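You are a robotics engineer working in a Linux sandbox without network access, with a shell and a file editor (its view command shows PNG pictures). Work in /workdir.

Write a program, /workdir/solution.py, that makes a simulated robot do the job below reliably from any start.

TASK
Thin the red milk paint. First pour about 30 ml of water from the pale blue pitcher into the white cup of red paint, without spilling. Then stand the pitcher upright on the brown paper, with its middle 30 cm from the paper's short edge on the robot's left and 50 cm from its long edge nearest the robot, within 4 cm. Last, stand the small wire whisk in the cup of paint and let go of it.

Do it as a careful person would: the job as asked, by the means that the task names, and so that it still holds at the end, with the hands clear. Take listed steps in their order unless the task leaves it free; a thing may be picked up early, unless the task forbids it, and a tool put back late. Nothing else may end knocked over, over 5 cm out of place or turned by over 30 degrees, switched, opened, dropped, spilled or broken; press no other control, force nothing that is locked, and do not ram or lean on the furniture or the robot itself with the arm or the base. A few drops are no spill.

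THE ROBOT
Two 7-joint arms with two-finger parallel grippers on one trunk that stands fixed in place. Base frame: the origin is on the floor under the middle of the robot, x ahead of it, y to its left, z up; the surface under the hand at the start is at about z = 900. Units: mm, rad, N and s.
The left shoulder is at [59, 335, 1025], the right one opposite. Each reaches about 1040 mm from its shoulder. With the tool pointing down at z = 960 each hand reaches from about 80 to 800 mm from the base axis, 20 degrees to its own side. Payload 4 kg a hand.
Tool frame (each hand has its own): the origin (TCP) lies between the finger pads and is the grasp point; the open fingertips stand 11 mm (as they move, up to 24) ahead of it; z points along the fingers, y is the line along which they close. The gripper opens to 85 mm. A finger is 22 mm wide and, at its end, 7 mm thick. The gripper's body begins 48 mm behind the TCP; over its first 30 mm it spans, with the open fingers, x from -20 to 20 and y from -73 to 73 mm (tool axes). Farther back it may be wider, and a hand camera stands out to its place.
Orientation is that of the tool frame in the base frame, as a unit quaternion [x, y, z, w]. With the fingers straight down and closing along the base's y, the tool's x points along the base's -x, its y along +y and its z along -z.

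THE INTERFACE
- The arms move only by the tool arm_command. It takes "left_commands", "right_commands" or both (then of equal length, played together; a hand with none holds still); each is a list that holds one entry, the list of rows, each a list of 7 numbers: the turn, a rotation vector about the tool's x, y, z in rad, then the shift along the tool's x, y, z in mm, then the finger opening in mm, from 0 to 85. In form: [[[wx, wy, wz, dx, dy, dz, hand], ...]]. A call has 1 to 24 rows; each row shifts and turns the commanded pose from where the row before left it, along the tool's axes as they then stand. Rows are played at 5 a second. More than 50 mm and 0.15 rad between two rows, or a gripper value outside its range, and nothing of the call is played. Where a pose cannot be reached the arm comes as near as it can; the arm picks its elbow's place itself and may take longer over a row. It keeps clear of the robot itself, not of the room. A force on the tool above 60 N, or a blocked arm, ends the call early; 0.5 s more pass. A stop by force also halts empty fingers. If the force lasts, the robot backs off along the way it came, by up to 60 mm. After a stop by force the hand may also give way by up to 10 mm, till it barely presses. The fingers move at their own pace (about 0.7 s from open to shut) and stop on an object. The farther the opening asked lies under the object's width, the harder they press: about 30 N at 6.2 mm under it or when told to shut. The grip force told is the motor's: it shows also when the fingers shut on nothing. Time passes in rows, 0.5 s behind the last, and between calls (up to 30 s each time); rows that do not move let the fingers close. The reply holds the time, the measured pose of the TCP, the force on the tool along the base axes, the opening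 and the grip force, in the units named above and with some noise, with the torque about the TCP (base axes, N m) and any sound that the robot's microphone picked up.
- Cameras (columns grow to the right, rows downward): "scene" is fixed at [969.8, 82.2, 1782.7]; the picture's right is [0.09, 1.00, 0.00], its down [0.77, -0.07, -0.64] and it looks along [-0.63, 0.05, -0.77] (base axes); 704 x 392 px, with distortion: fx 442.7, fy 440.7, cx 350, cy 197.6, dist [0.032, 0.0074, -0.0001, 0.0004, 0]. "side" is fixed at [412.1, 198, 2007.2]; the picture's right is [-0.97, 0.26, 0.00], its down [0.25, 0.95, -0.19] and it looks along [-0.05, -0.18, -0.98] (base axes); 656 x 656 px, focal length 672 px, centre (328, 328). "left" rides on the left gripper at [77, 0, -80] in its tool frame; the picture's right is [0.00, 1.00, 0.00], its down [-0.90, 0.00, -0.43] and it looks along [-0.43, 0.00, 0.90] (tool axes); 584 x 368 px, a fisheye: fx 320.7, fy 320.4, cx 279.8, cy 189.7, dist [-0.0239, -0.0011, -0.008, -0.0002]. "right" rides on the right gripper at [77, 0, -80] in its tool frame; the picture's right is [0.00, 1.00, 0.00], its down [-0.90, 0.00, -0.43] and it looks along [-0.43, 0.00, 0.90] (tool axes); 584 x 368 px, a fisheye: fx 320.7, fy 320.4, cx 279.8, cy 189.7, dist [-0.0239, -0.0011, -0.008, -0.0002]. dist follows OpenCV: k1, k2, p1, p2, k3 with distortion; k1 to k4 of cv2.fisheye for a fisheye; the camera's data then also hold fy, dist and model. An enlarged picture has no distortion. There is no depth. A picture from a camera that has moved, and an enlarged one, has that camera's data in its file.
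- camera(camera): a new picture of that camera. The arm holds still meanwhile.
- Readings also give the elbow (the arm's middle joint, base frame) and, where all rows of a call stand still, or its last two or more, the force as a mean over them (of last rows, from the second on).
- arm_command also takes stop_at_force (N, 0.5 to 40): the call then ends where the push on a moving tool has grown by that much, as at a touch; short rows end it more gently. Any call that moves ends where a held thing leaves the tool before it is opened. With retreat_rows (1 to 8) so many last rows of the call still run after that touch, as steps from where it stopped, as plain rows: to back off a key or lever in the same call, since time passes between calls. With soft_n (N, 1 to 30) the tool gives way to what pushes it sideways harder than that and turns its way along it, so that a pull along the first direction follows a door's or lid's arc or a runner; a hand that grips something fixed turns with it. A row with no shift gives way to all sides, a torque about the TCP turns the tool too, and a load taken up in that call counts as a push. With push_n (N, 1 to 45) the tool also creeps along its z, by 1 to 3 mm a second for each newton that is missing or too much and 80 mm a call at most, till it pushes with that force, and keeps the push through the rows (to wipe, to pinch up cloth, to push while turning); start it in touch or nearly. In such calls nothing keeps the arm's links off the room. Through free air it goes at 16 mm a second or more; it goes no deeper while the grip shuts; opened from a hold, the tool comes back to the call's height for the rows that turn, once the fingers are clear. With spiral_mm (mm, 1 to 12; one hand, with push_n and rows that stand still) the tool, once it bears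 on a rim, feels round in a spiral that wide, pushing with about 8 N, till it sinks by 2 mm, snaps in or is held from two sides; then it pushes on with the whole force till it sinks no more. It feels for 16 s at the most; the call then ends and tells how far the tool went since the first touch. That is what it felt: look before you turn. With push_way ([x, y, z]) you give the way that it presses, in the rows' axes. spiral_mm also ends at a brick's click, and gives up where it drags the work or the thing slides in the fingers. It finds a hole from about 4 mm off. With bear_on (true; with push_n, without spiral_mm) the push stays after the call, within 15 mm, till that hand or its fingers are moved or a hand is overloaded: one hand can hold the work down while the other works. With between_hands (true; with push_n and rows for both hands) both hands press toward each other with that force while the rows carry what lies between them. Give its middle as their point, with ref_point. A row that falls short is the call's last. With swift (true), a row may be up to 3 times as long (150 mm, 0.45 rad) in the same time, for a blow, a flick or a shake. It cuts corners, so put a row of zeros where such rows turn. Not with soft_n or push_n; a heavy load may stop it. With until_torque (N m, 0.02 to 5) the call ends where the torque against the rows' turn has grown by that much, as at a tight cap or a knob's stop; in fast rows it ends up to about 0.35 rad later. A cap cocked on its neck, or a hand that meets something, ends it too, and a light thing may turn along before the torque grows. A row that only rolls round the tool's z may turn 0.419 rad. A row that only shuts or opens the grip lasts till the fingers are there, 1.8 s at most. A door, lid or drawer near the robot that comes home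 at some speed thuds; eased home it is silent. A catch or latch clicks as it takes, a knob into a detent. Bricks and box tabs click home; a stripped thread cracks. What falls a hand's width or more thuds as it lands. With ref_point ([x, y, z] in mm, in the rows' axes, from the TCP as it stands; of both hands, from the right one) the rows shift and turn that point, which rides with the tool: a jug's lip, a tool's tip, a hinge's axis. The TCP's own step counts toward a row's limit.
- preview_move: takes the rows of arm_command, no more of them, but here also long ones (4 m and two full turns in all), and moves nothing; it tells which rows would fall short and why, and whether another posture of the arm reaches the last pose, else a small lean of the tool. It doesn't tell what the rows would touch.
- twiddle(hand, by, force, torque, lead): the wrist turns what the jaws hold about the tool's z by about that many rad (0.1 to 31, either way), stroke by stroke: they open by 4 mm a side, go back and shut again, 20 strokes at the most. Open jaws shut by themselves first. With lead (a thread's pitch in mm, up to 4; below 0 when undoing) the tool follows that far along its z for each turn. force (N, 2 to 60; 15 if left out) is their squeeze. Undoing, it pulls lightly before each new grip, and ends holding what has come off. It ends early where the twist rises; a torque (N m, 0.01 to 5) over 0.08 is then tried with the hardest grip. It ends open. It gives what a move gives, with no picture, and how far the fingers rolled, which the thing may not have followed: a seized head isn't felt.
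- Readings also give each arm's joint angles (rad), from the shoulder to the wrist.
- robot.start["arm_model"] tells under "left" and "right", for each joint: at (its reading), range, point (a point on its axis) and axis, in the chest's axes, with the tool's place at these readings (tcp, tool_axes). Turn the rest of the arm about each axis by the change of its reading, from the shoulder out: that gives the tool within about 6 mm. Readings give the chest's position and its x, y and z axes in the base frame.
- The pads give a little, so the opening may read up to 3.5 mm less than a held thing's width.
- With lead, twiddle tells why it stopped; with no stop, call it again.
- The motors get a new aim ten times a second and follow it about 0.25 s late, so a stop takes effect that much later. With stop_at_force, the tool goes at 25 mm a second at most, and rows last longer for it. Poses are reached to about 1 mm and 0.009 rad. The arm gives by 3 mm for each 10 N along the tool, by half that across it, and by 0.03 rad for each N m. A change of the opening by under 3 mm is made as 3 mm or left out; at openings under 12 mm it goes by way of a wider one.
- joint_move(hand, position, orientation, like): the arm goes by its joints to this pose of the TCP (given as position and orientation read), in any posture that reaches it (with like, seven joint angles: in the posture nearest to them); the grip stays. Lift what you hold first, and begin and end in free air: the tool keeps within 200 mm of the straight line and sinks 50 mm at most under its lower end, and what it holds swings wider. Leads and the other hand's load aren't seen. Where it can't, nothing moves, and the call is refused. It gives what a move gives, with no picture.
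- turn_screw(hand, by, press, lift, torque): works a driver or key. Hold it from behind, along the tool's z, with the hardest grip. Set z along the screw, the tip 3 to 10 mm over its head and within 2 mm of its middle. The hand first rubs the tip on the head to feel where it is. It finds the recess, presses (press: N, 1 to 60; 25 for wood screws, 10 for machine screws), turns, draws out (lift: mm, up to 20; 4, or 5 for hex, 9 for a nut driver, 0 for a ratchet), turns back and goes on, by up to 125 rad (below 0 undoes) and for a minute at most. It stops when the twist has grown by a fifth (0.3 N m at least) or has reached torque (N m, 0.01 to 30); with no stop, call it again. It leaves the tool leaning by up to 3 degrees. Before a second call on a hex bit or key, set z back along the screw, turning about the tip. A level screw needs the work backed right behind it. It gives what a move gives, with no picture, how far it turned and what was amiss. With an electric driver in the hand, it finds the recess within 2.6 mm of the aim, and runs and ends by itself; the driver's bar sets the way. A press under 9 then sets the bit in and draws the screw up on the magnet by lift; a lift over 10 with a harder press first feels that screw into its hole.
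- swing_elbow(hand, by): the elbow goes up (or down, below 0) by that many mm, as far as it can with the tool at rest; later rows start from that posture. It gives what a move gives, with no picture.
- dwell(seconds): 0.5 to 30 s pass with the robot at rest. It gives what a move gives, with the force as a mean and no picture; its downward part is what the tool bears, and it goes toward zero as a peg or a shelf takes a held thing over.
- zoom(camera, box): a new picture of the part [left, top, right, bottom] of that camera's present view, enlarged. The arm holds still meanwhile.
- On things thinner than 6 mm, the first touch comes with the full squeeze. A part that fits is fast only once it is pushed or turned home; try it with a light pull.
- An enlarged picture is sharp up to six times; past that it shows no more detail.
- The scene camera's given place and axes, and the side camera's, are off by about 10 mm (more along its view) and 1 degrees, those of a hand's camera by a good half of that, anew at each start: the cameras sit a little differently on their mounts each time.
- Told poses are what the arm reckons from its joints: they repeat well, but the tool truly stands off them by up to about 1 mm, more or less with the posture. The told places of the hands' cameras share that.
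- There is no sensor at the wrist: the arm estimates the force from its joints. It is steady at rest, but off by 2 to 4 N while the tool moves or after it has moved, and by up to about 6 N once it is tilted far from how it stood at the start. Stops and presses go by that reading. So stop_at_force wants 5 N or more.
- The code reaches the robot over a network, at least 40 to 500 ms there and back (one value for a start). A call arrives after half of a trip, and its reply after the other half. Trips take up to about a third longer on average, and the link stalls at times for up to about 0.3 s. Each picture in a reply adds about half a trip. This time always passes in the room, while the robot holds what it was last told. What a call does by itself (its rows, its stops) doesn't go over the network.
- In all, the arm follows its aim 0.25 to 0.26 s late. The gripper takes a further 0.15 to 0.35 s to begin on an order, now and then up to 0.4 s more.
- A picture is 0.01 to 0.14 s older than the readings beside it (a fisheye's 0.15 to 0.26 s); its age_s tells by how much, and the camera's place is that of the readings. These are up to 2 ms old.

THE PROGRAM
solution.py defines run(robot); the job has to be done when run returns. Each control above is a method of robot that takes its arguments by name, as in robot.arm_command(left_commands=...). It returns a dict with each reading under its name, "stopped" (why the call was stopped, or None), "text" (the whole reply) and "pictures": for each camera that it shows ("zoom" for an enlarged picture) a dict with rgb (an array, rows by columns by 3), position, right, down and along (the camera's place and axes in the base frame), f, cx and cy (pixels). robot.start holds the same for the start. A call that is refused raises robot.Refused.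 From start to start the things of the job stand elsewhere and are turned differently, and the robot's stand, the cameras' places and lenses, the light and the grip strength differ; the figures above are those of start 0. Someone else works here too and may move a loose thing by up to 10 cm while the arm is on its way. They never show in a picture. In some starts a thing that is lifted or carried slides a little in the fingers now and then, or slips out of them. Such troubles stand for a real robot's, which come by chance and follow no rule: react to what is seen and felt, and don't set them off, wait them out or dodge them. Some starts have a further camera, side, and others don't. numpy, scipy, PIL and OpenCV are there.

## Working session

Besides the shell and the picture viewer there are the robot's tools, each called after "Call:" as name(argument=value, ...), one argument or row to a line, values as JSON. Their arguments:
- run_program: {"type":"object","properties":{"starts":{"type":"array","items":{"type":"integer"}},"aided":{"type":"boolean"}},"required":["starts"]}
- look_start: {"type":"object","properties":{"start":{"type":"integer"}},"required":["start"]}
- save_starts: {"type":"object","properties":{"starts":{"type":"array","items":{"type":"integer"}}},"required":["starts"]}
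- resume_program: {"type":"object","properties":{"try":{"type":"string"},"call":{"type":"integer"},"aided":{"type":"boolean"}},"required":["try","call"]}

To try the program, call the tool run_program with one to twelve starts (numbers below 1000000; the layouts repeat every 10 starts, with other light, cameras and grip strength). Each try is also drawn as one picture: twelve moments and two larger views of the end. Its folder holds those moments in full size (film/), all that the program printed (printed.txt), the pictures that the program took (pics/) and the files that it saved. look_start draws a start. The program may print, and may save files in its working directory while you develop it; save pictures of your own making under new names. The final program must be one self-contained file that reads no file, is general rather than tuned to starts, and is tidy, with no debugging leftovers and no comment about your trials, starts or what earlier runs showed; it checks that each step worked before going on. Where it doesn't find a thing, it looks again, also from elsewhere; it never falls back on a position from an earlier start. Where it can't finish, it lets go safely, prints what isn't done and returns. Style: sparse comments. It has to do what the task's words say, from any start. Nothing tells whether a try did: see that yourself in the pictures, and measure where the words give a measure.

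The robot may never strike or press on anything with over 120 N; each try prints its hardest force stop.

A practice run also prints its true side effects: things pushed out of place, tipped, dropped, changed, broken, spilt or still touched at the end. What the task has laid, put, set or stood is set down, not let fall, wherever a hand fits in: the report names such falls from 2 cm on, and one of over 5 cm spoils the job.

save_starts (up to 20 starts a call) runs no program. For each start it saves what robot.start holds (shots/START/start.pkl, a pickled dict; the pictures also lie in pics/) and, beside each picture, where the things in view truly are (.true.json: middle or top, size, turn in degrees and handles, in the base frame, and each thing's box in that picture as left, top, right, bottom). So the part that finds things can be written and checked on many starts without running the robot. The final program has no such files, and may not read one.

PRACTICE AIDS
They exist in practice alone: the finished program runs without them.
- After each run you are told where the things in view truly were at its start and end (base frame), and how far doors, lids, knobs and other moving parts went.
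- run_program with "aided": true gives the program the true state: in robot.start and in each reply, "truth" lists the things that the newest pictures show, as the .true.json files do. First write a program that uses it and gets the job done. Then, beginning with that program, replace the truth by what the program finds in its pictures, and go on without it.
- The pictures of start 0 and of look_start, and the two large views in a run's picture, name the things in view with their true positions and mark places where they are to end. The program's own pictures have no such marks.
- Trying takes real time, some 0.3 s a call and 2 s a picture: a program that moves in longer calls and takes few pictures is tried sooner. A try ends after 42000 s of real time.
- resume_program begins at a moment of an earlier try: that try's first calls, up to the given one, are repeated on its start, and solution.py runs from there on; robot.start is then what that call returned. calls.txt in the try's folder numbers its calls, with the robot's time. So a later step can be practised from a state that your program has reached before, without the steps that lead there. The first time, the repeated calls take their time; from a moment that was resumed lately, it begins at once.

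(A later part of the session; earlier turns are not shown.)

View /workdir/runs/050_start193/film.png

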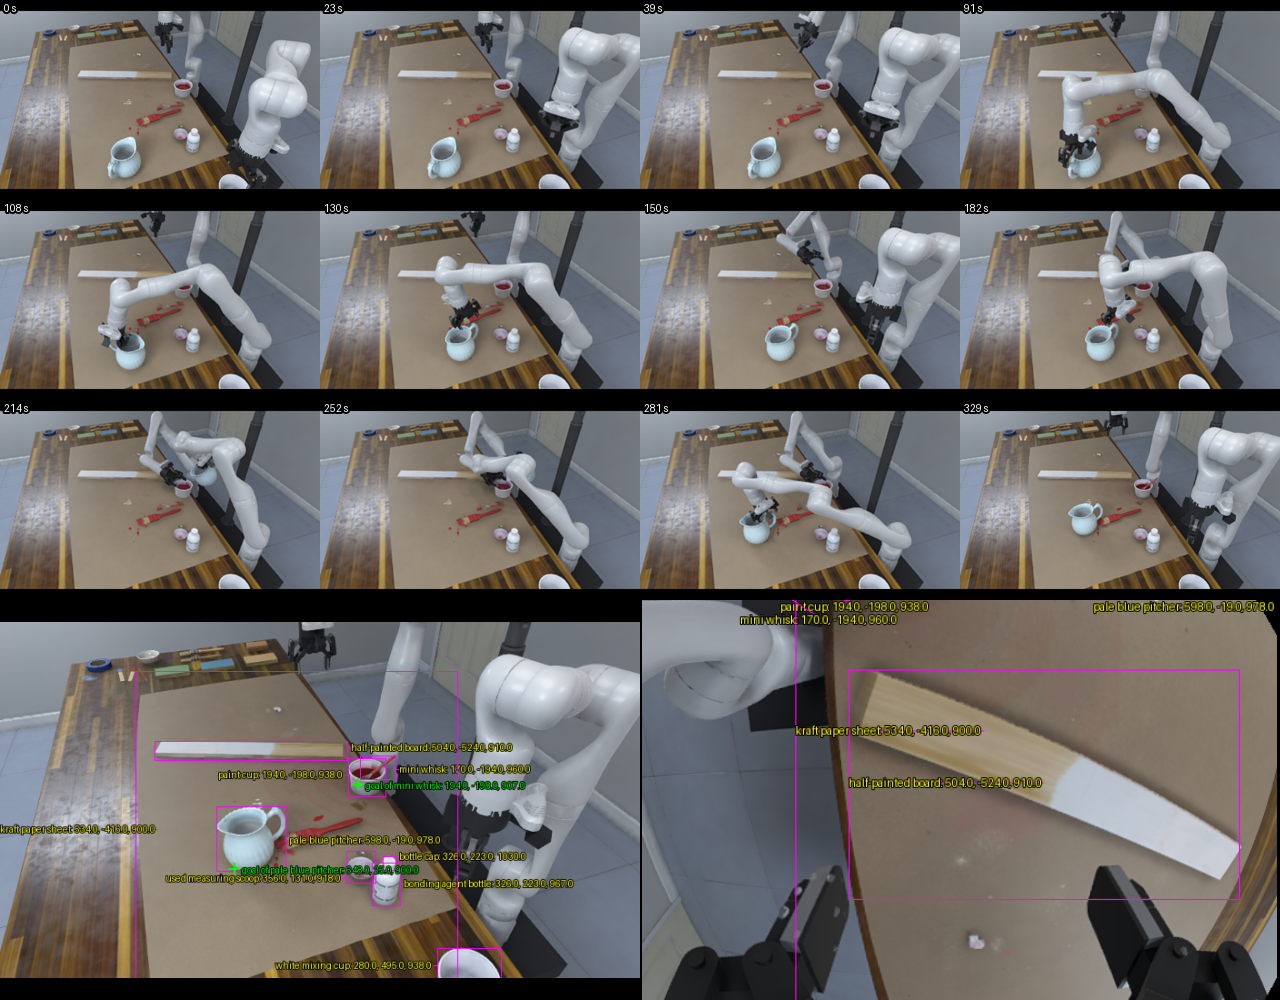

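View /workdir/runs/050_start198/film.png

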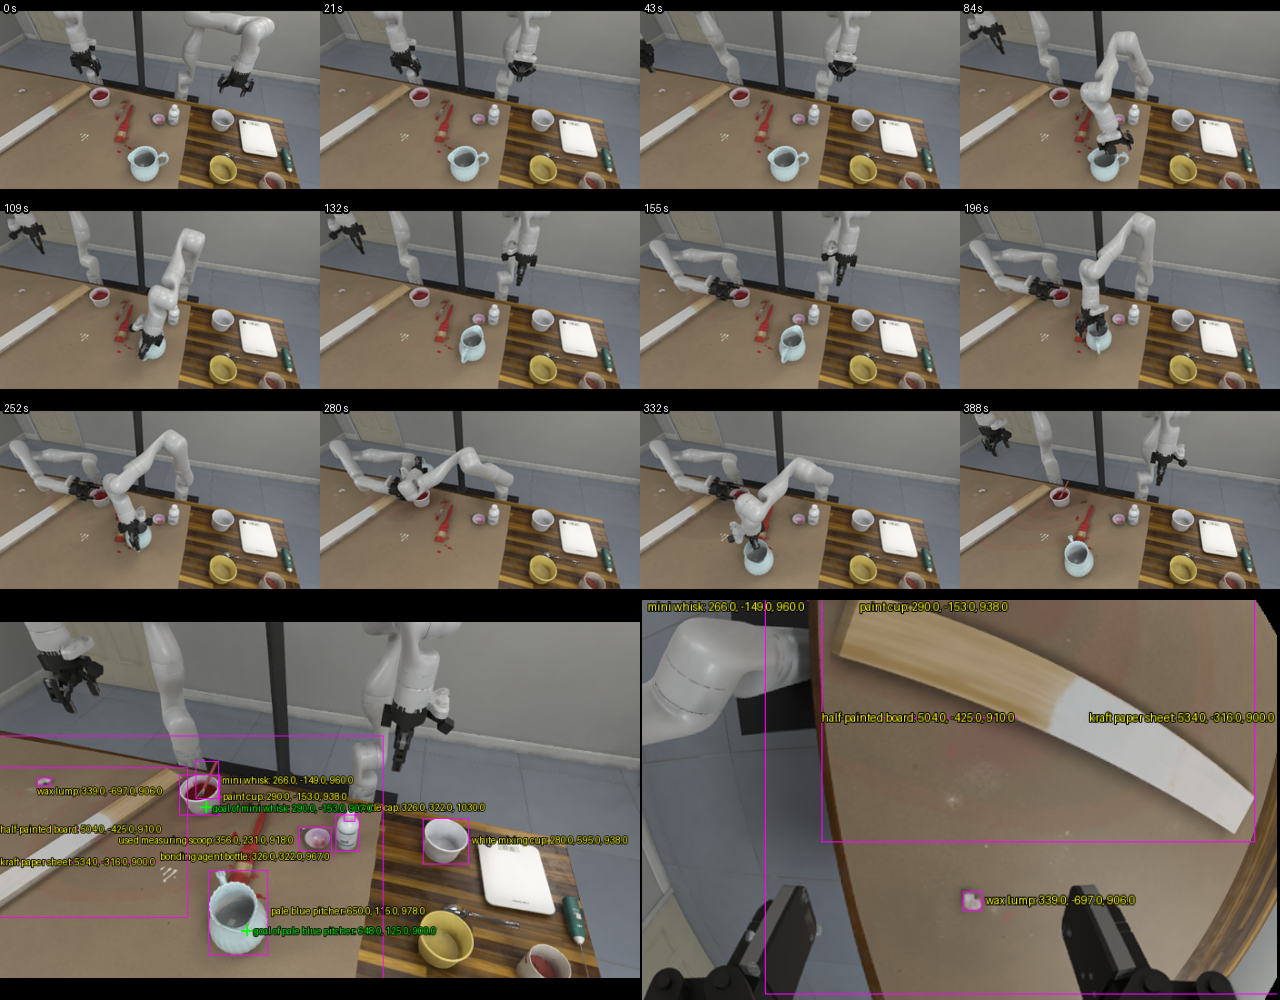

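```bash
cd /workdir && wc -l src/*; sed -n 1,420p solution.py
```

```text
  323 src/a_base.py
   92 src/b_view.py
   69 src/c1_calib.py
  157 src/c2_colour.py
  160 src/c3_find.py
  279 src/d_plan.py
  614 src/e_job.py
 1694 total
"""Thin the red paint: pour 30 ml from the pitcher, stand the pitcher on the paper, stand the whisk in the cup."""
import collections
import copy
import time

import cv2
import numpy as np
from scipy import ndimage, optimize, spatial

UP = np.array([0.0, 0.0, 1.0])
TABLE = 900.0
POUR_ML = 30.0
FROM_LEFT, FROM_NEAR = 300.0, 500.0
UNSURVEYED_HEIGHT = 80.0
HANDS = ("left", "right")
rad = np.radians


class Trouble(Exception):
    """A step cannot be done."""


class Again(Trouble):
    """Things are not as planned; the step is to be planned anew."""


# ---------------------------------------------------------------- geometry (poses are 4 x 4, also stacked)

def unit(v):
    v = np.asarray(v, float)
    return v / (np.linalg.norm(v, axis=-1, keepdims=True) + 1e-12)


def norm(v):
    return np.linalg.norm(v, axis=-1)


def wrap(angle):
    return (angle + np.pi) % (2 * np.pi) - np.pi


def heading(angle):
    angle = np.asarray(angle, float)
    return np.stack([np.cos(angle), np.sin(angle), 0 * angle], -1)


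def skew(v):
    x, y, z = np.moveaxis(v, -1, 0)
    o = 0 * x
    return np.stack([o, -z, y, z, o, -x, -y, x, o], -1).reshape(v.shape[:-1] + (3, 3))


def rotation(w):
    w = np.asarray(w, float)
    angle, k = norm(w)[..., None, None], skew(unit(w))
    return np.eye(3) + np.sin(angle) * k + (1 - np.cos(angle)) * k @ k


def rotvec(R):
    v = np.stack([R[..., 2, 1] - R[..., 1, 2], R[..., 0, 2] - R[..., 2, 0], R[..., 1, 0] - R[..., 0, 1]], -1)
    return unit(v) * np.arctan2(norm(v), np.trace(R, axis1=-2, axis2=-1) - 1)[..., None]


def about(axis, angle):
    return rotation(np.multiply.outer(angle, np.eye(3)["xyz".index(axis)]))


def pose(p=(0, 0, 0), R=np.eye(3)):
    p = np.asarray(p, float)
    T = np.zeros(np.broadcast_shapes(p.shape[:-1], R.shape[:-2]) + (4, 4))
    T[..., :3, :3], T[..., :3, 3], T[..., 3, 3] = R, p, 1
    return T


def place_of(T):
    return T[..., :3, 3]


def axes_of(T):
    return T[..., :3, :3]


def shifted(T, by):
    return pose(place_of(T) + by, axes_of(T))


def carry(T, points):
    return points @ np.swapaxes(axes_of(T), -1, -2) + place_of(T)[..., None, :]


inv = np.linalg.inv


def turn_between(A, B):
    return rotvec(np.swapaxes(axes_of(A), -1, -2) @ axes_of(B))


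def blend(A, B, steps):
    """Poses after A up to B, along a new first axis."""
    t = np.arange(1, steps + 1) / steps
    A, B = np.broadcast_arrays(A, B)
    return pose(place_of(A) + np.multiply.outer(t, place_of(B) - place_of(A)),
                axes_of(A) @ rotation(np.multiply.outer(t, turn_between(A, B))))


def quaternion(R):
    m = R + R.T - np.trace(R) * np.eye(3)
    v = np.array([R[2, 1] - R[1, 2], R[0, 2] - R[2, 0], R[1, 0] - R[0, 1]])
    return np.linalg.eigh(np.block([[m, v[:, None]], [v, np.trace(R)]]))[1][:, -1]


def from_quaternion(q):
    q = unit(q)
    k = skew(q[:3])
    return np.eye(3) + 2 * q[3] * k + 2 * k @ k


# ---------------------------------------------------------------- the arms

HAND_BALLS = np.array([[0, 4, 4, 13], [0, -4, 4, 13], [0, 10, -22, 15], [0, -10, -22, 15], [0, 24, -62, 22], [0, -24, -62, 22],
                       [0, 0, -105, 42], [0, 0, -155, 46], [77, 0, -85, 26], [58, 22, -178, 28], [58, -22, -178, 28]], float)
HAND_SPREAD = np.outer([0.5, -0.5, 0.5, -0.5, 0.34, -0.34, 0, 0, 0, 0, 0], [0, 1, 0])
LINK_BALLS = [(1, 3, t, 50) for t in np.linspace(0, 1, 7)] + [(3, 5, t, 47) for t in np.linspace(0.2, 1, 5)] \
    + [(5, 6, t, 46) for t in (0.35, 0.7)]
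BALL_RADII = np.r_[[b[3] for b in LINK_BALLS], HAND_BALLS[:, 3]]
FINGERS = len(LINK_BALLS) + np.arange(4)
TRUNK_RADIUS = 45
CAMERA = pose([77, 0, -80], np.array([[0, 1, 0], unit([-0.9025, 0, -0.4308]), unit([-0.4308, 0, 0.9025])]).T)


class Arm:
    """Kinematics of one arm, for many postures at once."""

    def __init__(self, start, name):
        model = start["arm_model"][name]
        chest = pose(start["chest position"], np.array(start["chest axes"]).T)
        self.at = np.array(model["at"])
        self.low, self.high = np.array(model["range"]).T
        self.points = carry(chest, np.array(model["point"]))
        self.axes = unit(np.array(model["axis"]) @ axes_of(chest).T)
        self.cross = skew(self.axes)
        self.tool = chest @ pose(model["tcp"], from_quaternion(quaternion(np.array(model["tool_axes"]).T)))
        self.shoulder = self.points[1]
        self.foot = np.linspace(self.shoulder - 180 * UP, self.shoulder, 4)
        self.rng = np.random.default_rng(0)

    def forward(self, q):
        d = (q - self.at)[..., None, None]
        turns = np.eye(3) + np.sin(d) * self.cross + (1 - np.cos(d)) * (self.cross @ self.cross)
        R, t = np.tile(np.eye(3), (len(q), 1, 1)), np.zeros((len(q), 3))
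        points, axes = np.empty((2, len(q), 7, 3))
        for i in range(7):
            points[:, i], axes[:, i] = R @ self.points[i] + t, R @ self.axes[i]
            R = R @ turns[:, i]
            t = points[:, i] - R @ self.points[i]
        return pose(t, R) @ self.tool, points, axes

    def solve(self, goal, q, rounds, margin=0.0):
        """Least joint change from q to each goal; also tells which goals were reached."""
        for i in range(rounds + 1):
            T, points, axes = self.forward(q)
            miss = np.c_[(place_of(goal) - place_of(T)) / 300, rotvec(axes_of(goal) @ np.swapaxes(axes_of(T), 1, 2))]
            if i == rounds:
                return q, norm(miss) < 0.008
            miss *= np.minimum(1, 0.5 / (norm(miss) + 1e-9))[:, None]
            J = np.concatenate([np.cross(axes, place_of(T)[:, None] - points) / 300, axes], 2)
            push = (J @ miss[..., None])[..., 0]
            J[((q <= self.low + margin) & (push < 0)) | ((q >= self.high - margin) & (push > 0))] = 0
            step = J @ np.linalg.solve(np.swapaxes(J, 1, 2) @ J + 0.001 * np.eye(6), miss[..., None])
            q = np.clip(q + step[..., 0], self.low + margin, self.high - margin)

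    def postures(self, goals, near, tries):
        """Different postures that reach the goals, with the index of each one's goal."""
        index = np.repeat(np.arange(len(goals)), tries)
        q = self.rng.uniform([-1.6, -0.3, -1.3, 0.5, -2.8, -1.9, -2.9], [2.2, 1.2, 1.3, 2, 2.8, 1.9, 2.9], (len(index), 7))
        q[::tries] = near
        q, reached = self.solve(goals[index], q, 25, 0.07)
        return q[reached], index[reached]

    def slack(self, q):
        return np.minimum(q - self.low, self.high - q).min(-1)

    def balls(self, q, opening=85.0):
        T, points, _ = self.forward(q)
        links = np.stack([points[:, a] * (1 - t) + points[:, b] * t for a, b, t, _ in LINK_BALLS], 1)
        return np.concatenate([links, carry(T, HAND_BALLS[:, :3] + opening * HAND_SPREAD)], 1)

    def own_gap(self, balls):
        """Clearance from the trunk, from the arm's own foot and from its upper arm."""
        trunk = norm(balls[..., :2]) - BALL_RADII - TRUNK_RADIUS
        outer, radii = balls[:, 11:], BALL_RADII[11:]
        inner = np.concatenate([np.broadcast_to(self.foot, (len(balls), 4, 3)), balls[:, 1:4]], 1)
        return np.minimum(trunk.min(1), (norm(outer[:, :, None] - inner[:, None]).min(2) - radii - 50).min(1))


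def gap_between(balls, radii, others, other_radii):
    gaps = spatial.distance.cdist(others, balls.reshape(-1, 3))
    gaps -= other_radii[:, None]
    return (gaps.min(0).reshape(balls.shape[:-1]) - radii).min(-1)


# ---------------------------------------------------------------- the link to the robot

class Body:
    def __init__(self, robot):
        self.robot = robot
        self.now = dict(robot.start)
        self.arms = {hand: Arm(robot.start, hand) for hand in HANDS}
        self.asked = {hand: min(85.0, self.now[hand + "_opening"]) for hand in HANDS}
        self.mount_error = {hand: np.zeros(6) for hand in HANDS}
        self.paper_tints = {hand: [] for hand in HANDS}
        self.frame = np.concatenate([np.outer(np.arange(850, 1400, 50), UP)] + [arm.foot for arm in self.arms.values()])

    def call(self, name, **arguments):
        reply = getattr(self.robot, name)(**arguments)
        self.now.update(reply)
        return reply

    def tool(self, hand):
        return pose(self.now[hand + "_position"], from_quaternion(self.now[hand + "_orientation"]))

    def joints(self, hand):
        return np.array(self.now[hand + "_joint angles"])

    def balls(self, hand):
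        return self.arms[hand].balls(self.joints(hand)[None], self.opening(hand))[0]

    def opening(self, hand):
        return self.now[hand + "_opening"]

    def force(self, hand):
        return np.array(self.now[hand + "_contact_force"])

    def wait(self, seconds):
        return self.call("dwell", seconds=seconds)

    def rows(self, hand, start, path):
        steps = inv(np.concatenate([start[None], path[:-1]])) @ path
        return np.c_[rotvec(axes_of(steps)), place_of(steps), np.full(len(path), self.asked[hand])].tolist()

    def follow(self, hand, waypoints, step=35.0, turn=0.1, ease=False, start=None, **options):
        """Runs the tool through the waypoints, reckoned from start if given; tells why it stopped early, or None."""
        start = self.tool(hand) if start is None else start
        path = paced(np.concatenate([start[None], np.reshape(waypoints, (-1, 4, 4))]), step, turn, ease)
        for first in range(0, len(path), 24):
            part = path[first:first + 24]
            reply = self.call("arm_command", **{hand + "_commands": [self.rows(hand, start, part)]}, **options)
            if reply["stopped"]:
                return reply["stopped"]
            start = part[-1]
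            miss = inv(start) @ self.tool(hand)
            if norm(place_of(miss)) > 14 or norm(rotvec(axes_of(miss))) > 0.08:
                return "out of reach"
        return None

    def shift(self, hand, by, step, **options):
        return self.follow(hand, [shifted(self.tool(hand), by)], step, **options)

    def set_fingers(self, hand, opening):
        self.asked[hand] = float(opening)
        self.call("arm_command", **{hand + "_commands": [[[0, 0, 0, 0, 0, 0, float(opening)]] * 2]})

    def let_go_at(self, hand, waypoints, opening, back, rise):
        """In one call the hand goes there, opens and draws back, while the other one rises; tells whether all that ran."""
        start, second = self.tool(hand), other(hand)
        rows = self.rows(hand, start, paced(np.concatenate([start[None], waypoints]), 16, 0.04, False))
        rows.append([0, 0, 0, 0, 0, 0, opening])
        leaving = [[0, 0, 0, 0, 0, -back / 4, opening]] * 4 + rows[-1:]
        waiting = [[0, 0, 0, 0, 0, 0, self.asked[second]]] * len(rows)
        rising = self.rows(second, self.tool(second), blend(self.tool(second), shifted(self.tool(second), rise * UP), 5))
        reply = self.call("arm_command", **{hand + "_commands": [rows + leaving], second + "_commands": [waiting + rising]})
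        if self.opening(hand) > opening - 10:
            self.asked[hand] = float(opening)
        return not reply["stopped"]

    def bear_down(self, hand, force):
        """The hand goes on pressing down till it is moved."""
        self.call("arm_command", **{hand + "_commands": [[[0, 0, 0, 0, 0, 0, self.asked[hand]]] * 4]},
                  push_n=float(force), push_way=(-UP @ axes_of(self.tool(hand))).tolist(), bear_on=True)

    def jump(self, hand, q):
        """Goes to a posture by the joints; tells whether it got there."""
        goal = self.arms[hand].forward(q[None])[0][0]
        try:
            reply = self.call("joint_move", hand=hand, position=place_of(goal).tolist(),
                              orientation=quaternion(axes_of(goal)).tolist(), like=q.tolist())
        except self.robot.Refused:
            return False
        return not reply["stopped"] and norm(place_of(self.tool(hand)) - place_of(goal)) < 10

    def look(self, camera):
        return self.view(camera, self.call("camera", camera=camera)["pictures"][camera])

    def zoom(self, camera, box):
        return self.view(camera, self.call("zoom", camera=camera, box=[int(v) for v in box])["pictures"]["zoom"])

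    def view(self, camera, picture):
        return View(picture, camera, self.mount_error[camera], self.tool(camera), self.opening(camera), self.paper_tints[camera])


def paced(waypoints, step, turn, ease):
    """Rows of even length along the waypoints, shorter at each call's ends if eased."""
    A, B = waypoints[:-1], waypoints[1:]
    turns = turn_between(A, B)
    lengths = np.maximum(norm(place_of(B) - place_of(A)) / step, norm(turns) / turn) + 1e-9
    marks = np.r_[0, np.cumsum(lengths)]
    count = int(np.ceil(marks[-1]))
    while True:
        k = np.arange(count)
        to_end = np.minimum(np.minimum(k % 24, 23 - k % 24), count - 1 - k)
        weights = np.minimum(1, (to_end + 1) / 4) if ease else np.ones(count)
        if weights.sum() >= marks[-1]:
            break
        count += 1
    at = np.cumsum(weights) / weights.sum() * marks[-1]
    i = np.clip(np.searchsorted(marks, at) - 1, 0, len(A) - 1)
    t = ((at - marks[i]) / lengths[i])[:, None]
    return pose(place_of(A)[i] * (1 - t) + place_of(B)[i] * t, axes_of(A)[i] @ rotation(turns[i] * t))


def other(hand):
    return HANDS[1 - HANDS.index(hand)]


# ---------------------------------------------------------------- pictures

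class View:
    """A picture from a hand's camera, whose pose is corrected by its mount error."""

    def __init__(self, picture, camera, mount_error, tool, opening, paper_tints):
        self.rgb = np.ascontiguousarray(picture["rgb"]).astype(np.float32)
        self.camera, self.mount_error, self.tool, self.opening = camera, mount_error, tool, opening
        self.paper_tints = paper_tints
        self.told = pose(picture["position"], np.array([picture[k] for k in ("right", "down", "along")], float).T)
        self.focal = np.array([picture["f"], picture.get("fy", picture["f"])], float)
        self.centre = np.array([picture["cx"], picture["cy"]], float) - 0.5
        self.model, self.dist = picture.get("model"), picture.get("dist")
        self.size = np.array(self.rgb.shape[1::-1])
        self.cache = {}

    def pose(self, error=None):
        error = self.mount_error if error is None else error
        axes = axes_of(self.tool)
        return pose(place_of(self.told) + axes @ error[:3], rotation(axes @ error[3:]) @ axes_of(self.told))

    @property
    def eye(self):
        return place_of(self.pose())

    def project(self, points):
        T = self.pose()
        local = (points - place_of(T)) @ axes_of(T)
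        xy, z = local[..., :2], local[..., 2:]
        if self.model == "fisheye":
            angle = np.minimum(np.arctan2(norm(xy)[..., None], z), 1.35)
            xy = unit(xy) * angle * np.polyval(np.r_[self.dist[::-1], 1], angle ** 2)
        else:
            xy = xy / np.maximum(z, 1e-3)
            if self.model == "radial":
                k1, k2, _, _, k3 = self.dist
                xy = xy * np.polyval([k3, k2, k1, 1], np.minimum(norm(xy)[..., None] ** 2, 2))
        return xy * self.focal + self.centre

    def rays(self, pixels):
        xy = (np.asarray(pixels, float) - self.centre) / self.focal
        seen = norm(xy)[..., None]
        r = seen
        if self.model:
            terms = np.r_[self.dist[::-1], 1] if self.model == "fisheye" else [self.dist[4], self.dist[1], self.dist[0], 1]
            for _ in range(8):
                r = seen / np.polyval(terms, np.minimum(r ** 2, 2))
        angle = r if self.model == "fisheye" else np.arctan(r)
        return np.concatenate([unit(xy) * np.sin(angle), np.cos(angle)], -1) @ axes_of(self.pose()).T

    def on_plane(self, pixels, height):
        rays = self.rays(pixels)
        return self.eye + rays * (height - self.eye[2]) / np.minimum(rays[..., 2:], -1e-3)

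    def sample(self, image, pixels, outside=0.0):
        flat = np.clip(pixels, -99, 9999).reshape(-1, 2).astype(np.float32)
        padded = np.resize(flat, (len(flat) // 1024 + 1, 1024, 2))
        values = cv2.remap(image, padded, None, cv2.INTER_LINEAR, borderValue=(outside,) * 3)
        return values.reshape((-1,) + image.shape[2:])[:len(flat)].reshape(pixels.shape[:-1] + image.shape[2:])

    @property
    def free(self):
        """1 where the picture is not taken up by the hand's own fingers."""
        if "free" not in self.cache:
            mask = np.ones(self.rgb.shape[:2], np.float32)
            mask[[0, -1]], mask[:, [0, -1]] = 0, 0
            half = self.opening / 2
            boxes = [(15, half - 4, half + 15, -25, 28), (22, half - 6, half + 38, -60, -15), (24, -5, half, -60, -36)]
            for x, y0, y1, z0, z1 in boxes:
                for side in (1, -1):
                    grid = np.meshgrid([-x, 0, x], side * np.linspace(y0, y1, 3), np.linspace(z0, z1, 3))
                    corners = self.project(carry(self.tool, np.stack(grid, -1).reshape(-1, 3)))
                    cv2.fillConvexPoly(mask, cv2.convexHull(np.clip(corners, -4000, 4000).astype(np.int32)), 0)
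            self.cache["free"] = mask
        return self.cache["free"]

    def usable(self, pixels):
        return self.sample(self.free, pixels) > 0.99

    def box_round(self, points, margin=0.0):
        pixels = self.project(points)
        return np.r_[np.maximum(pixels.min(0) - margin, 0), np.minimum(pixels.max(0) + margin, self.size)]


def camera_poses(eye, target, rolls):
    """Tool poses that put the hand's camera at eye, looking at target."""
    along = unit(target - eye)
    right = unit(np.cross(along, [-1.0, 0, 0.3]))
    R = np.stack([right, np.cross(along, right), along], -1)
    return pose(eye, R[..., None, :, :] @ about("z", np.asarray(rolls, float))).reshape(-1, 4, 4) @ inv(CAMERA)



def table_grid(step, height=TABLE):
    x, y = np.meshgrid(np.arange(110, 930, step), np.arange(-560, 740, step), indexing="ij")
    return np.stack([x, y, 0 * x + height], -1).astype(float)
```

```bash
cd /workdir && cat src/c1_calib.py src/c2_colour.py src/c3_find.py
```

```text
def table_grid(step, height=TABLE):
    x, y = np.meshgrid(np.arange(110, 930, step), np.arange(-560, 740, step), indexing="ij")
    return np.stack([x, y, 0 * x + height], -1).astype(float)


def from_above(view, image, grid):
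    """The image laid out on the grid, and where that is well seen."""
    pixels = view.project(grid)
    rays = grid - view.eye
    return view.sample(image, pixels), view.usable(pixels) & (norm(rays[..., :2]) < -1.3 * rays[..., 2])


def summit(scores):
    """The place of the highest score, between the cells."""
    i, j = np.unravel_index(scores.argmax(), scores.shape)
    if not (0 < i < len(scores) - 1 and 0 < j < scores.shape[1] - 1):
        return None
    lines = scores[i - 1:i + 2, j], scores[i, j - 1:j + 2]
    return np.array([i, j]) + [(a - c) / (2 * (a - 2 * b + c) - 1e-9) for a, b, c in lines]


def shared_marks(views, reach):
    """Marks on the table that two views show: the two views' numbers and the two places."""
    step, half = 2.0, 8
    grid = table_grid(step)
    maps, marks = [], []
    for view in views:
        image, seen = from_above(view, np.log(view.rgb[..., 1] + 12), grid)
        maps.append((cv2.GaussianBlur(image, (0, 0), 0.8), ndimage.minimum_filter(seen, 2 * half + 5, mode="constant")))
    for a, (image, seen) in enumerate(maps):
        corners = cv2.goodFeaturesToTrack(image, 200, 0.004, 7, mask=seen.astype(np.uint8), blockSize=7)
        for j, i in np.reshape([] if corners is None else corners, (-1, 2)).astype(int):
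            patch, r = image[i - half:i + half + 1, j - half:j + half + 1], half + reach
            for b, (second, also_seen) in enumerate(maps):
                window = second[max(i - r, 0):i + r + 1, max(j - r, 0):j + r + 1]
                if b == a or not also_seen[i, j] or window.size < (2 * r + 1) ** 2:
                    continue
                scores = cv2.matchTemplate(window, patch, cv2.TM_CCOEFF_NORMED)
                peak = summit(scores)
                if peak is not None and scores.max() > 0.88 and (scores > scores.max() - 0.04).sum() < 16:
                    marks.append([a, b, *grid[i, j], *(grid[i, j] + step * np.r_[peak - reach, 0])])
    marks = np.reshape(marks, (-1, 8))
    return marks[:, :2].astype(int), marks[:, 2:].reshape(-1, 2, 3)


def calibrate(views, mount_error):
    """Finds how the hand cameras sit on their mounts, so that all views agree about the table."""
    spread = np.tile([6, 6, 8, 0.012, 0.012, 0.012], 2)
    for reach, tolerance in ((14, 3.0), (4, 0.7)):
        pairs, places = shared_marks(views, reach)
        now = np.array([view.pose() for view in views])[pairs]
        rays = np.einsum("npji,npj->npi", axes_of(now), places - place_of(now))
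        along = unit((place_of(now[:, 0]) - place_of(now[:, 1]))[:, :2])

        def misfit(x):
            errors = dict(zip(HANDS, (x * spread).reshape(2, 6)))
            T = np.array([view.pose(errors[view.camera]) for view in views])[pairs]
            d = np.einsum("npij,npj->npi", axes_of(T), rays)
            hits = place_of(T) + d * (TABLE - place_of(T)[..., 2:]) / d[..., 2:]
            apart = (hits[:, 0] - hits[:, 1])[:, :2]
            across = apart[:, 0] * along[:, 1] - apart[:, 1] * along[:, 0]
            return np.r_[across / tolerance, (apart * along).sum(1) / tolerance, x]

        x = np.concatenate([mount_error[hand] for hand in HANDS]) / spread
        fit = optimize.least_squares(misfit, x, loss="cauchy")
        for hand, error in zip(HANDS, (fit.x * spread).reshape(2, 6)):
            mount_error[hand][:] = error


# ---------------------------------------------------------------- colours

def ramp(value, zero, one):
    return np.clip((value - zero) / (one - zero), 0, 1)


def tints(view):
    """Red over green, green over blue and brightness, as logarithms counted from the brown paper's."""
    if "tints" not in view.cache:
        r, g, b = np.moveaxis(np.log(cv2.GaussianBlur(view.rgb, (0, 0), 0.7) + 5), -1, 0)
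        image = np.dstack([r - g, g - b, g])
        pixels = view.project(table_grid(16.0)[6:-4, 4:-26].reshape(-1, 3))
        samples = view.sample(image, pixels[view.usable(pixels)])
        if len(samples) < 10:
            samples = image[::16, ::16].reshape(-1, 3)
        warmth = samples[:, 0] + samples[:, 1]
        samples = samples[warmth >= np.percentile(warmth, 20)]
        if len(view.paper_tints) >= 4:
            usual = np.median(view.paper_tints[:4], 0)
            samples = np.r_[samples[norm(samples[:, :2] - usual[:2]) < 0.08], [usual] * 20]
        alike = norm(samples[:, None, :2] - samples[:, :2]) < 0.05
        view.paper_tints.append(np.median(samples[alike[alike.sum(1).argmax()]], 0))
        view.cache["tints"] = np.moveaxis(image - view.paper_tints[-1], -1, 0)
    return view.cache["tints"]


def colour(view, name):
    """How much each pixel has of the named colour, from 0 to 1."""
    if name not in view.cache:
        u, v, light = tints(view)
        recipes = {
            "pale": lambda: ramp(u + v, -0.05, -0.3) * ramp(light, -1.3, -0.7),
            "blue": lambda: ramp(u, -0.04, -0.17) * ramp(v, 0.0, -0.08) * ramp(u - v, 0.16, 0.08) * ramp(light, -1.3, -0.7),
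            "red": lambda: ramp(u - v, 0.15, 0.6),
            "paper": lambda: ramp(np.hypot(u, 0.8 * v), 0.12, 0.07) * ramp(light, -1.1, -0.8),
        }
        view.cache[name] = recipes[name]().astype(np.float32)
    return view.cache[name]


def layer(views, name, grid):
    """The colour at each grid point, as the mean of the views that show the point."""
    total, count = 0.0, 0.0
    for view in views:
        pixels = view.project(grid)
        seen = view.usable(pixels)
        total, count = total + seen * view.sample(colour(view, name), pixels), count + seen
    return (total / np.maximum(count, 1)).astype(np.float32), count > 0


# ---------------------------------------------------------------- shapes, as lists of convex parts

def ring(radius, height):
    return radius * heading(np.arange(48) * np.pi / 24) + height * UP


def lathe(rings):
    return [np.r_[a, b] for a, b in zip(rings, rings[1:])]


def tube(points, width, thickness):
    """Rings along a curve in the xz plane."""
    across = np.cross(unit(np.gradient(points, axis=0)), [0, 1, 0])
    c, s, _ = heading(np.arange(12) * np.pi / 6).T[..., None]
    return [p + c * a * thickness / 2 + s * [0, width / 2, 0] for p, a in zip(points, across)]


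def jug_rings():
    """The pitcher's frame: origin under the body's axis, x toward the spout."""
    rings = [ring(radius, height) for height, radius in [
        (0, 42), (15, 56), (30, 63.7), (45, 66.6), (60, 66.6), (75, 64), (90, 58.8), (105, 53.4), (116, 48.5)]]
    angle, knots = np.abs(np.degrees(wrap(np.arange(48) * np.pi / 24))), [0, 7.5, 15, 30, 60, 90, 135, 180]
    rim = ring(1, 1) * np.interp(angle, knots, [72, 70.8, 67.3, 58.2, 53.6, 51.6, 54.5, 58.8])[:, None]
    rim[:, 2] = np.interp(angle, knots, [147, 146.5, 146.5, 143.5, 142.5, 141, 143.3, 145.5])
    return rings + [rings[-1] + (rim - rings[-1]) * [0.3, 0.3, 0.5], rim]


JUG_LIP = np.array([72, 0, 147.0])
JUG_MIDDLE = np.array([-12, 0, 0.0])
JUG_HANDLE = np.array([[-60, 0, 39], [-88, 0, 60], [-99, 0, 79], [-103, 0, 103], [-96, 0, 135], [-85, 0, 150], [-72, 0, 140],
                       [-52, 0, 125.0]])
JUG_BODY = lathe(jug_rings())
JUG_EAR = lathe(tube(JUG_HANDLE, 16, 13))
JUG = JUG_BODY + JUG_EAR
CUP_RIM, CUP_RADIUS = 75.0, 57.0
# The whisk's frame: origin in the middle of the handle, x toward the wires.
WHISK_HANDLE = lathe(tube(np.array([[-42, 0, 0], [42, 0, 0.0]]), 11, 11))
WHISK_HEAD = np.array([104.5, 0, 0])
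SHAPES = {"pitcher": JUG, "cup": lathe([ring(46, 0), ring(60, CUP_RIM)]),
          "whisk": WHISK_HANDLE + lathe(tube(np.array([[42, 0, 0], [125, 0, 0.0]]), 34, 34))}


def silhouette(view, T, shape):
    mask = np.zeros(view.rgb.shape[:2], np.uint8)
    for part in shape:
        corners = np.clip(view.project(carry(T, part)), -2000, 2000)
        cv2.fillConvexPoly(mask, cv2.convexHull(np.round(corners * 16).astype(np.int32)), 1, shift=4)
    return mask


def outline(view, T, shape):
    """Points of the shape on its outline in the view, and the outward directions in the picture."""
    points, normals = [], []
    for part in shape:
        pixels = view.project(carry(T, part))
        order = cv2.convexHull(pixels.astype(np.float32), returnPoints=False).ravel()
        for a, b in zip(order, np.roll(order, -1)):
            side = pixels[b] - pixels[a]
            t = (np.arange(min(int(norm(side) / 3) + 1, 30)) + 0.5) / min(int(norm(side) / 3) + 1, 30)
            points.append(part[a] + np.outer(t, part[b] - part[a]))
            normals.append(np.tile(unit([side[1], -side[0]]), (len(t), 1)))
    points, normals = np.concatenate(points), np.concatenate(normals)
    pixels = view.project(carry(T, points))
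    mask = silhouette(view, T, shape).astype(np.float32)
    outer = (view.sample(mask, pixels + 1.8 * normals) < 0.1) & (view.sample(mask, pixels + 5 * normals) < 0.1)
    return points[outer], normals[outer]


def edges_near(view, name, pixels, normals, reach):
    """How far out along each normal the colour ends, and how clearly."""
    steps = np.linspace(-1.5, 1.5, 37) * reach
    lines = pixels[:, None] + steps[:, None] * normals[:, None]
    profile = view.sample(colour(view, name), lines)
    fall = -ndimage.gaussian_filter1d(profile, 2.5, axis=1, order=1)[:, 6:-6] * 6.3
    fall *= np.exp(-0.3 * (steps[6:-6] / reach) ** 2)
    weights = np.maximum(fall - 0.7 * fall.max(1, keepdims=True), 1e-9)
    weights *= np.abs(np.arange(25) - fall.argmax(1)[:, None]) < 4
    return weights @ steps[6:-6] / weights.sum(1), fall.max(1) * view.usable(lines).all(1)


def fit_shape(views, name, shape, T, freedom, reaches=(14, 8, 4, 3)):
    """Moves the shape till its outline lies on the colour's edges; freedom is the likely error of the pose, in its
    own axes. Also gives the share of the visible outline that found an edge."""
    freedom, x = np.array(freedom, float), np.zeros(6)

    def moved(x):
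        return T @ pose(x[:3] * freedom[:3], rotation(x[3:] * freedom[3:]))

    for reach in reaches:
        found, shown = [], 0
        for view in views:
            points, normals = outline(view, moved(x), shape)
            pixels = view.project(carry(moved(x), points))
            scale = view.focal[0] / norm(place_of(T) - view.eye)
            out, clear = edges_near(view, name, pixels, normals, max(reach * scale, 3))
            good, shown = clear > 0.25, shown + view.usable(pixels).sum()
            found.append((view, points[good], normals[good], (pixels * normals).sum(1)[good] + out[good], max(scale, 0.8)))

        def misfit(x):
            return np.concatenate([((view.project(carry(moved(x), points)) * normals).sum(1) - at) / scale / (reach / 3)
                                   for view, points, normals, at, scale in found] + [x])

        fit = optimize.least_squares(misfit, x, loss="cauchy")
        x = fit.x
    return moved(x), (np.abs(fit.fun[:-6]) < 2.2).sum() / max(shown, 60)


# ---------------------------------------------------------------- finding things

def disc(inner, outer, step):
    reach = np.arange(-(outer // step), outer // step + 1) * step
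    distance = np.hypot(*np.meshgrid(reach, reach))
    kernel = ((distance >= inner) & (distance <= outer)).astype(np.float32)
    return kernel / kernel.sum()


def best_spot(score, grid):
    i = np.unravel_index(score.argmax(), score.shape)
    return grid[i], score[i]


def find_jug(views):
    step = 5.0
    grid = table_grid(step)
    score = sum(cv2.filter2D(layer(views, "blue", grid + height * UP)[0], -1, disc(0, radius, step))
                for height, radius in ((20, 52), (60, 64), (120, 48))) / 3
    spot, score = best_spot(score, grid)
    if score < 0.45:
        return None
    views = sorted(views, key=lambda view: norm(view.eye - spot))[:6]
    T, _ = fit_shape(views, "blue", JUG_BODY, pose(spot), [20, 20, 0, 0, 0, 0], (25, 10))
    turned, covered = T @ pose(R=about("z", rad(np.arange(0, 360, 8.0)))), 0
    for view in views:
        gain = (2 * colour(view, "blue") - 0.8) * view.free * (1 - silhouette(view, T, JUG_BODY[:-2]))
        covered = covered + np.array([gain[silhouette(view, J, JUG_BODY[-2:] + JUG_EAR) > 0].sum() for J in turned])
    return refind_jug(views, turned[covered.argmax()])


def refind_jug(views, T):
    T, share = fit_shape(views, "blue", JUG, T, [15, 15, 0, 0, 0, 0.2])
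    return T if share > 0.55 else None


def find_cup(views):
    """A pale rim with red paint under it."""
    step = 4.0
    grid = table_grid(step)
    paint = cv2.filter2D(layer(views, "red", grid + 44 * UP)[0], -1, disc(0, 40, step))
    rim = cv2.filter2D(layer(views, "pale", grid + CUP_RIM * UP)[0], -1, disc(50, 60, step))
    spot, score = best_spot(np.minimum(paint, 0.6) * rim, grid)
    return refind_cup(views, pose(spot)) if score > 0.12 else None


def refind_cup(views, T):
    """Lays a ring on the bright ridge of the rim."""
    reach = np.arange(-95, 96.0)
    grid = place_of(T) + np.stack(np.meshgrid(reach, reach, CUP_RIM, indexing="ij"), -1)[:, :, 0]
    total, weights = 0.0, 1e-9
    for view in views:
        pixels = view.project(grid)
        image = view.sample(np.log(view.rgb[..., 2] + 8), pixels)
        ridge = np.clip(10 * (cv2.GaussianBlur(image, (0, 0), 1) - cv2.GaussianBlur(image, (0, 0), 4)), -1, 1)
        weight = ndimage.minimum_filter(view.usable(pixels), 7) * (300 / norm(view.eye - place_of(T))) ** 4
        total, weights = total + weight * ridge, weights + weight
    kernel = disc(CUP_RADIUS - 1.5, CUP_RADIUS + 1.5, 1.0)
    shown = cv2.filter2D((weights > 1e-6).astype(np.float32), -1, kernel)
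    score = (cv2.filter2D((total / weights).astype(np.float32), -1, kernel) / np.maximum(shown, 0.4))[65:-65, 65:-65]
    peak = summit(score)
    return None if peak is None or score.max() < 0.45 else shifted(T, np.r_[peak - 30, 0])


def find_whisk(views):
    """The whisk lying on the table: a thin red bar with pale wires at one end."""
    step = 2.0
    grid = table_grid(step, TABLE + 8)
    red, pale = layer(views, "red", grid)[0], layer(views, "pale", grid)[0]
    i, j = np.nonzero(red > 0.5)
    if not len(i):
        return None
    yaws = rad(np.arange(0, 360, 4.0))

    def probe(image, xs, ys):
        offsets = np.einsum("yab,pb->pya", about("z", yaws), [[x, y, 0] for x in xs for y in ys]) / step
        padded = np.pad(image, 60)
        return sum(padded[i[:, None] + 60 + o[:, 0], j[:, None] + 60 + o[:, 1]] for o in np.round(offsets).astype(int)) / len(offsets)

    length = np.linspace(-36, 36, 7)
    score = probe(red, length, [0]) - probe(red, length, [-10, 10]) - probe(red, [-50, 52, 60], [0]) \
        + np.minimum(probe(pale, [52, 60, 68, 76], [-2, 2]), 0.4)
    k, y = np.unravel_index(score.argmax(), score.shape)
    if score[k, y] < 0.6:
        return None
    return refind_whisk(views, pose(grid[i[k], j[k]], about("z", yaws[y]) @ about("y", -rad(4.5))))


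def refind_whisk(views, T):
    T, share = fit_shape(views, "red", WHISK_HANDLE, T, [6, 6, 0, 0, 0, 0.1], (7, 4, 3))
    return T if share > 0.42 else None


FIND = {"pitcher": find_jug, "cup": find_cup, "whisk": find_whisk}
REFIND = {"pitcher": refind_jug, "cup": refind_cup, "whisk": refind_whisk}


def largest(mask):
    labels, _ = ndimage.label(ndimage.binary_opening(mask, iterations=2))
    return labels == 1 + np.bincount(labels.ravel(), minlength=2)[1:].argmax()


def fit_line(along, across):
    """Slope and offset of the line that most of the points lie on."""
    offsets = across - np.outer(np.linspace(-0.3, 0.3, 61), along)
    votes = np.exp(-0.5 * ((offsets[:, :, None] - offsets[:, None]) / 6) ** 2).sum(2)
    s, k = np.unravel_index(votes.argmax(), votes.shape)
    close = np.abs(offsets[s] - offsets[s, k]) < 12
    return np.polyfit(along[close], across[close], 1)


def find_stand(views):
    """The place on the paper where the pitcher is to stand."""
    step = 4.0
    grid = table_grid(step) - [30, 0, 0]
    paper, seen = layer(views, "paper", grid)
    sheet = largest(paper > 0.5)
    rows, columns = np.flatnonzero(sheet.sum(1) > 40), np.flatnonzero(sheet.sum(0) > 40)
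    last, first = sheet.shape[1] - 1 - sheet[rows, ::-1].argmax(1), sheet[:, columns].argmax(0)
    left = grid[rows, last][seen[rows, np.minimum(last + 3, sheet.shape[1] - 1)]]
    near = grid[first, columns][seen[np.maximum(first - 3, 0), columns]]
    if min(len(left), len(near)) < 30:
        return None
    (a, left_at), (b, near_at) = fit_line(left[:, 0], left[:, 1] + step / 2), fit_line(near[:, 1], near[:, 0] - step / 2)
    return np.r_[np.linalg.solve([[-a, 1], [1, -b]], [left_at - FROM_LEFT * np.hypot(1, a), near_at + FROM_NEAR * np.hypot(1, b)]), TABLE]


def height_map(views, things):
    """Heights of what else is on the table: space is taken where no view shows paper through it."""
    floor = Room.floor()
    sheet = np.argwhere(largest(layer(views, "paper", floor)[0] > 0.4))[:, ::-1].astype(np.int32)
    sheet = cv2.fillConvexPoly(np.zeros(floor.shape[:2], np.float32), cv2.convexHull(sheet), 1)
    inner = cv2.erode(sheet, np.ones((3, 3)))
    cells = floor[:, :, None] + (np.arange(22) + 0.5)[:, None] * Room.CELL * UP
    clear, taken = 0, 0
    for view in views:
        pixels = view.project(cells)
        known = cv2.dilate(sum(silhouette(view, T, SHAPES[name]) for name, T in things.items()), np.ones((9, 9)))
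        ground = (view.on_plane(pixels, TABLE) - Room.LOW)[..., 1::-1] / Room.CELL
        telling = (view.sample(view.free * (known == 0), pixels) > 0.99) & (view.sample(inner, ground) > 0.5)
        bare = view.sample(cv2.erode(colour(view, "paper"), np.ones((3, 3))), pixels) > 0.5
        clear, taken = clear + (telling & bare), taken + (telling & ~bare)
    heights = np.cumprod((clear == 0) & (taken >= 2), 2).sum(2) * Room.CELL
    heights[:, np.flatnonzero(sheet.sum(0) > 20).max() + 9:] = UNSURVEYED_HEIGHT
    return ndimage.maximum_filter(heights, 3)


def paint_levels(view, cup, facing, low, high):
    """The height at which the liquid ends on the cup's inner wall, at several headings. Paint is redder than the
    wall, water on top of it less so."""
    heights = low[:, None] + np.arange(0, high, 0.05)
    directions = heading(facing[:, None] + rad(np.linspace(-4, 4, 15)))
    points = place_of(cup) + directions[:, :, None] * (43 + 0.11 * heights)[:, None, :, None] + heights[:, None, :, None] * UP
    rgb = view.sample(view.rgb, view.project(points)) + 4
    redness = np.median(np.log(rgb[..., 0] / rgb[..., 1]), 1)
    sign = -1 if np.percentile(redness[:, :40], 75) > 0.55 else 1
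    edge = sign * ndimage.gaussian_filter1d(redness, 10, axis=1, order=1, mode="nearest")
    return heights[np.arange(len(heights)), edge.argmax(1)]
```

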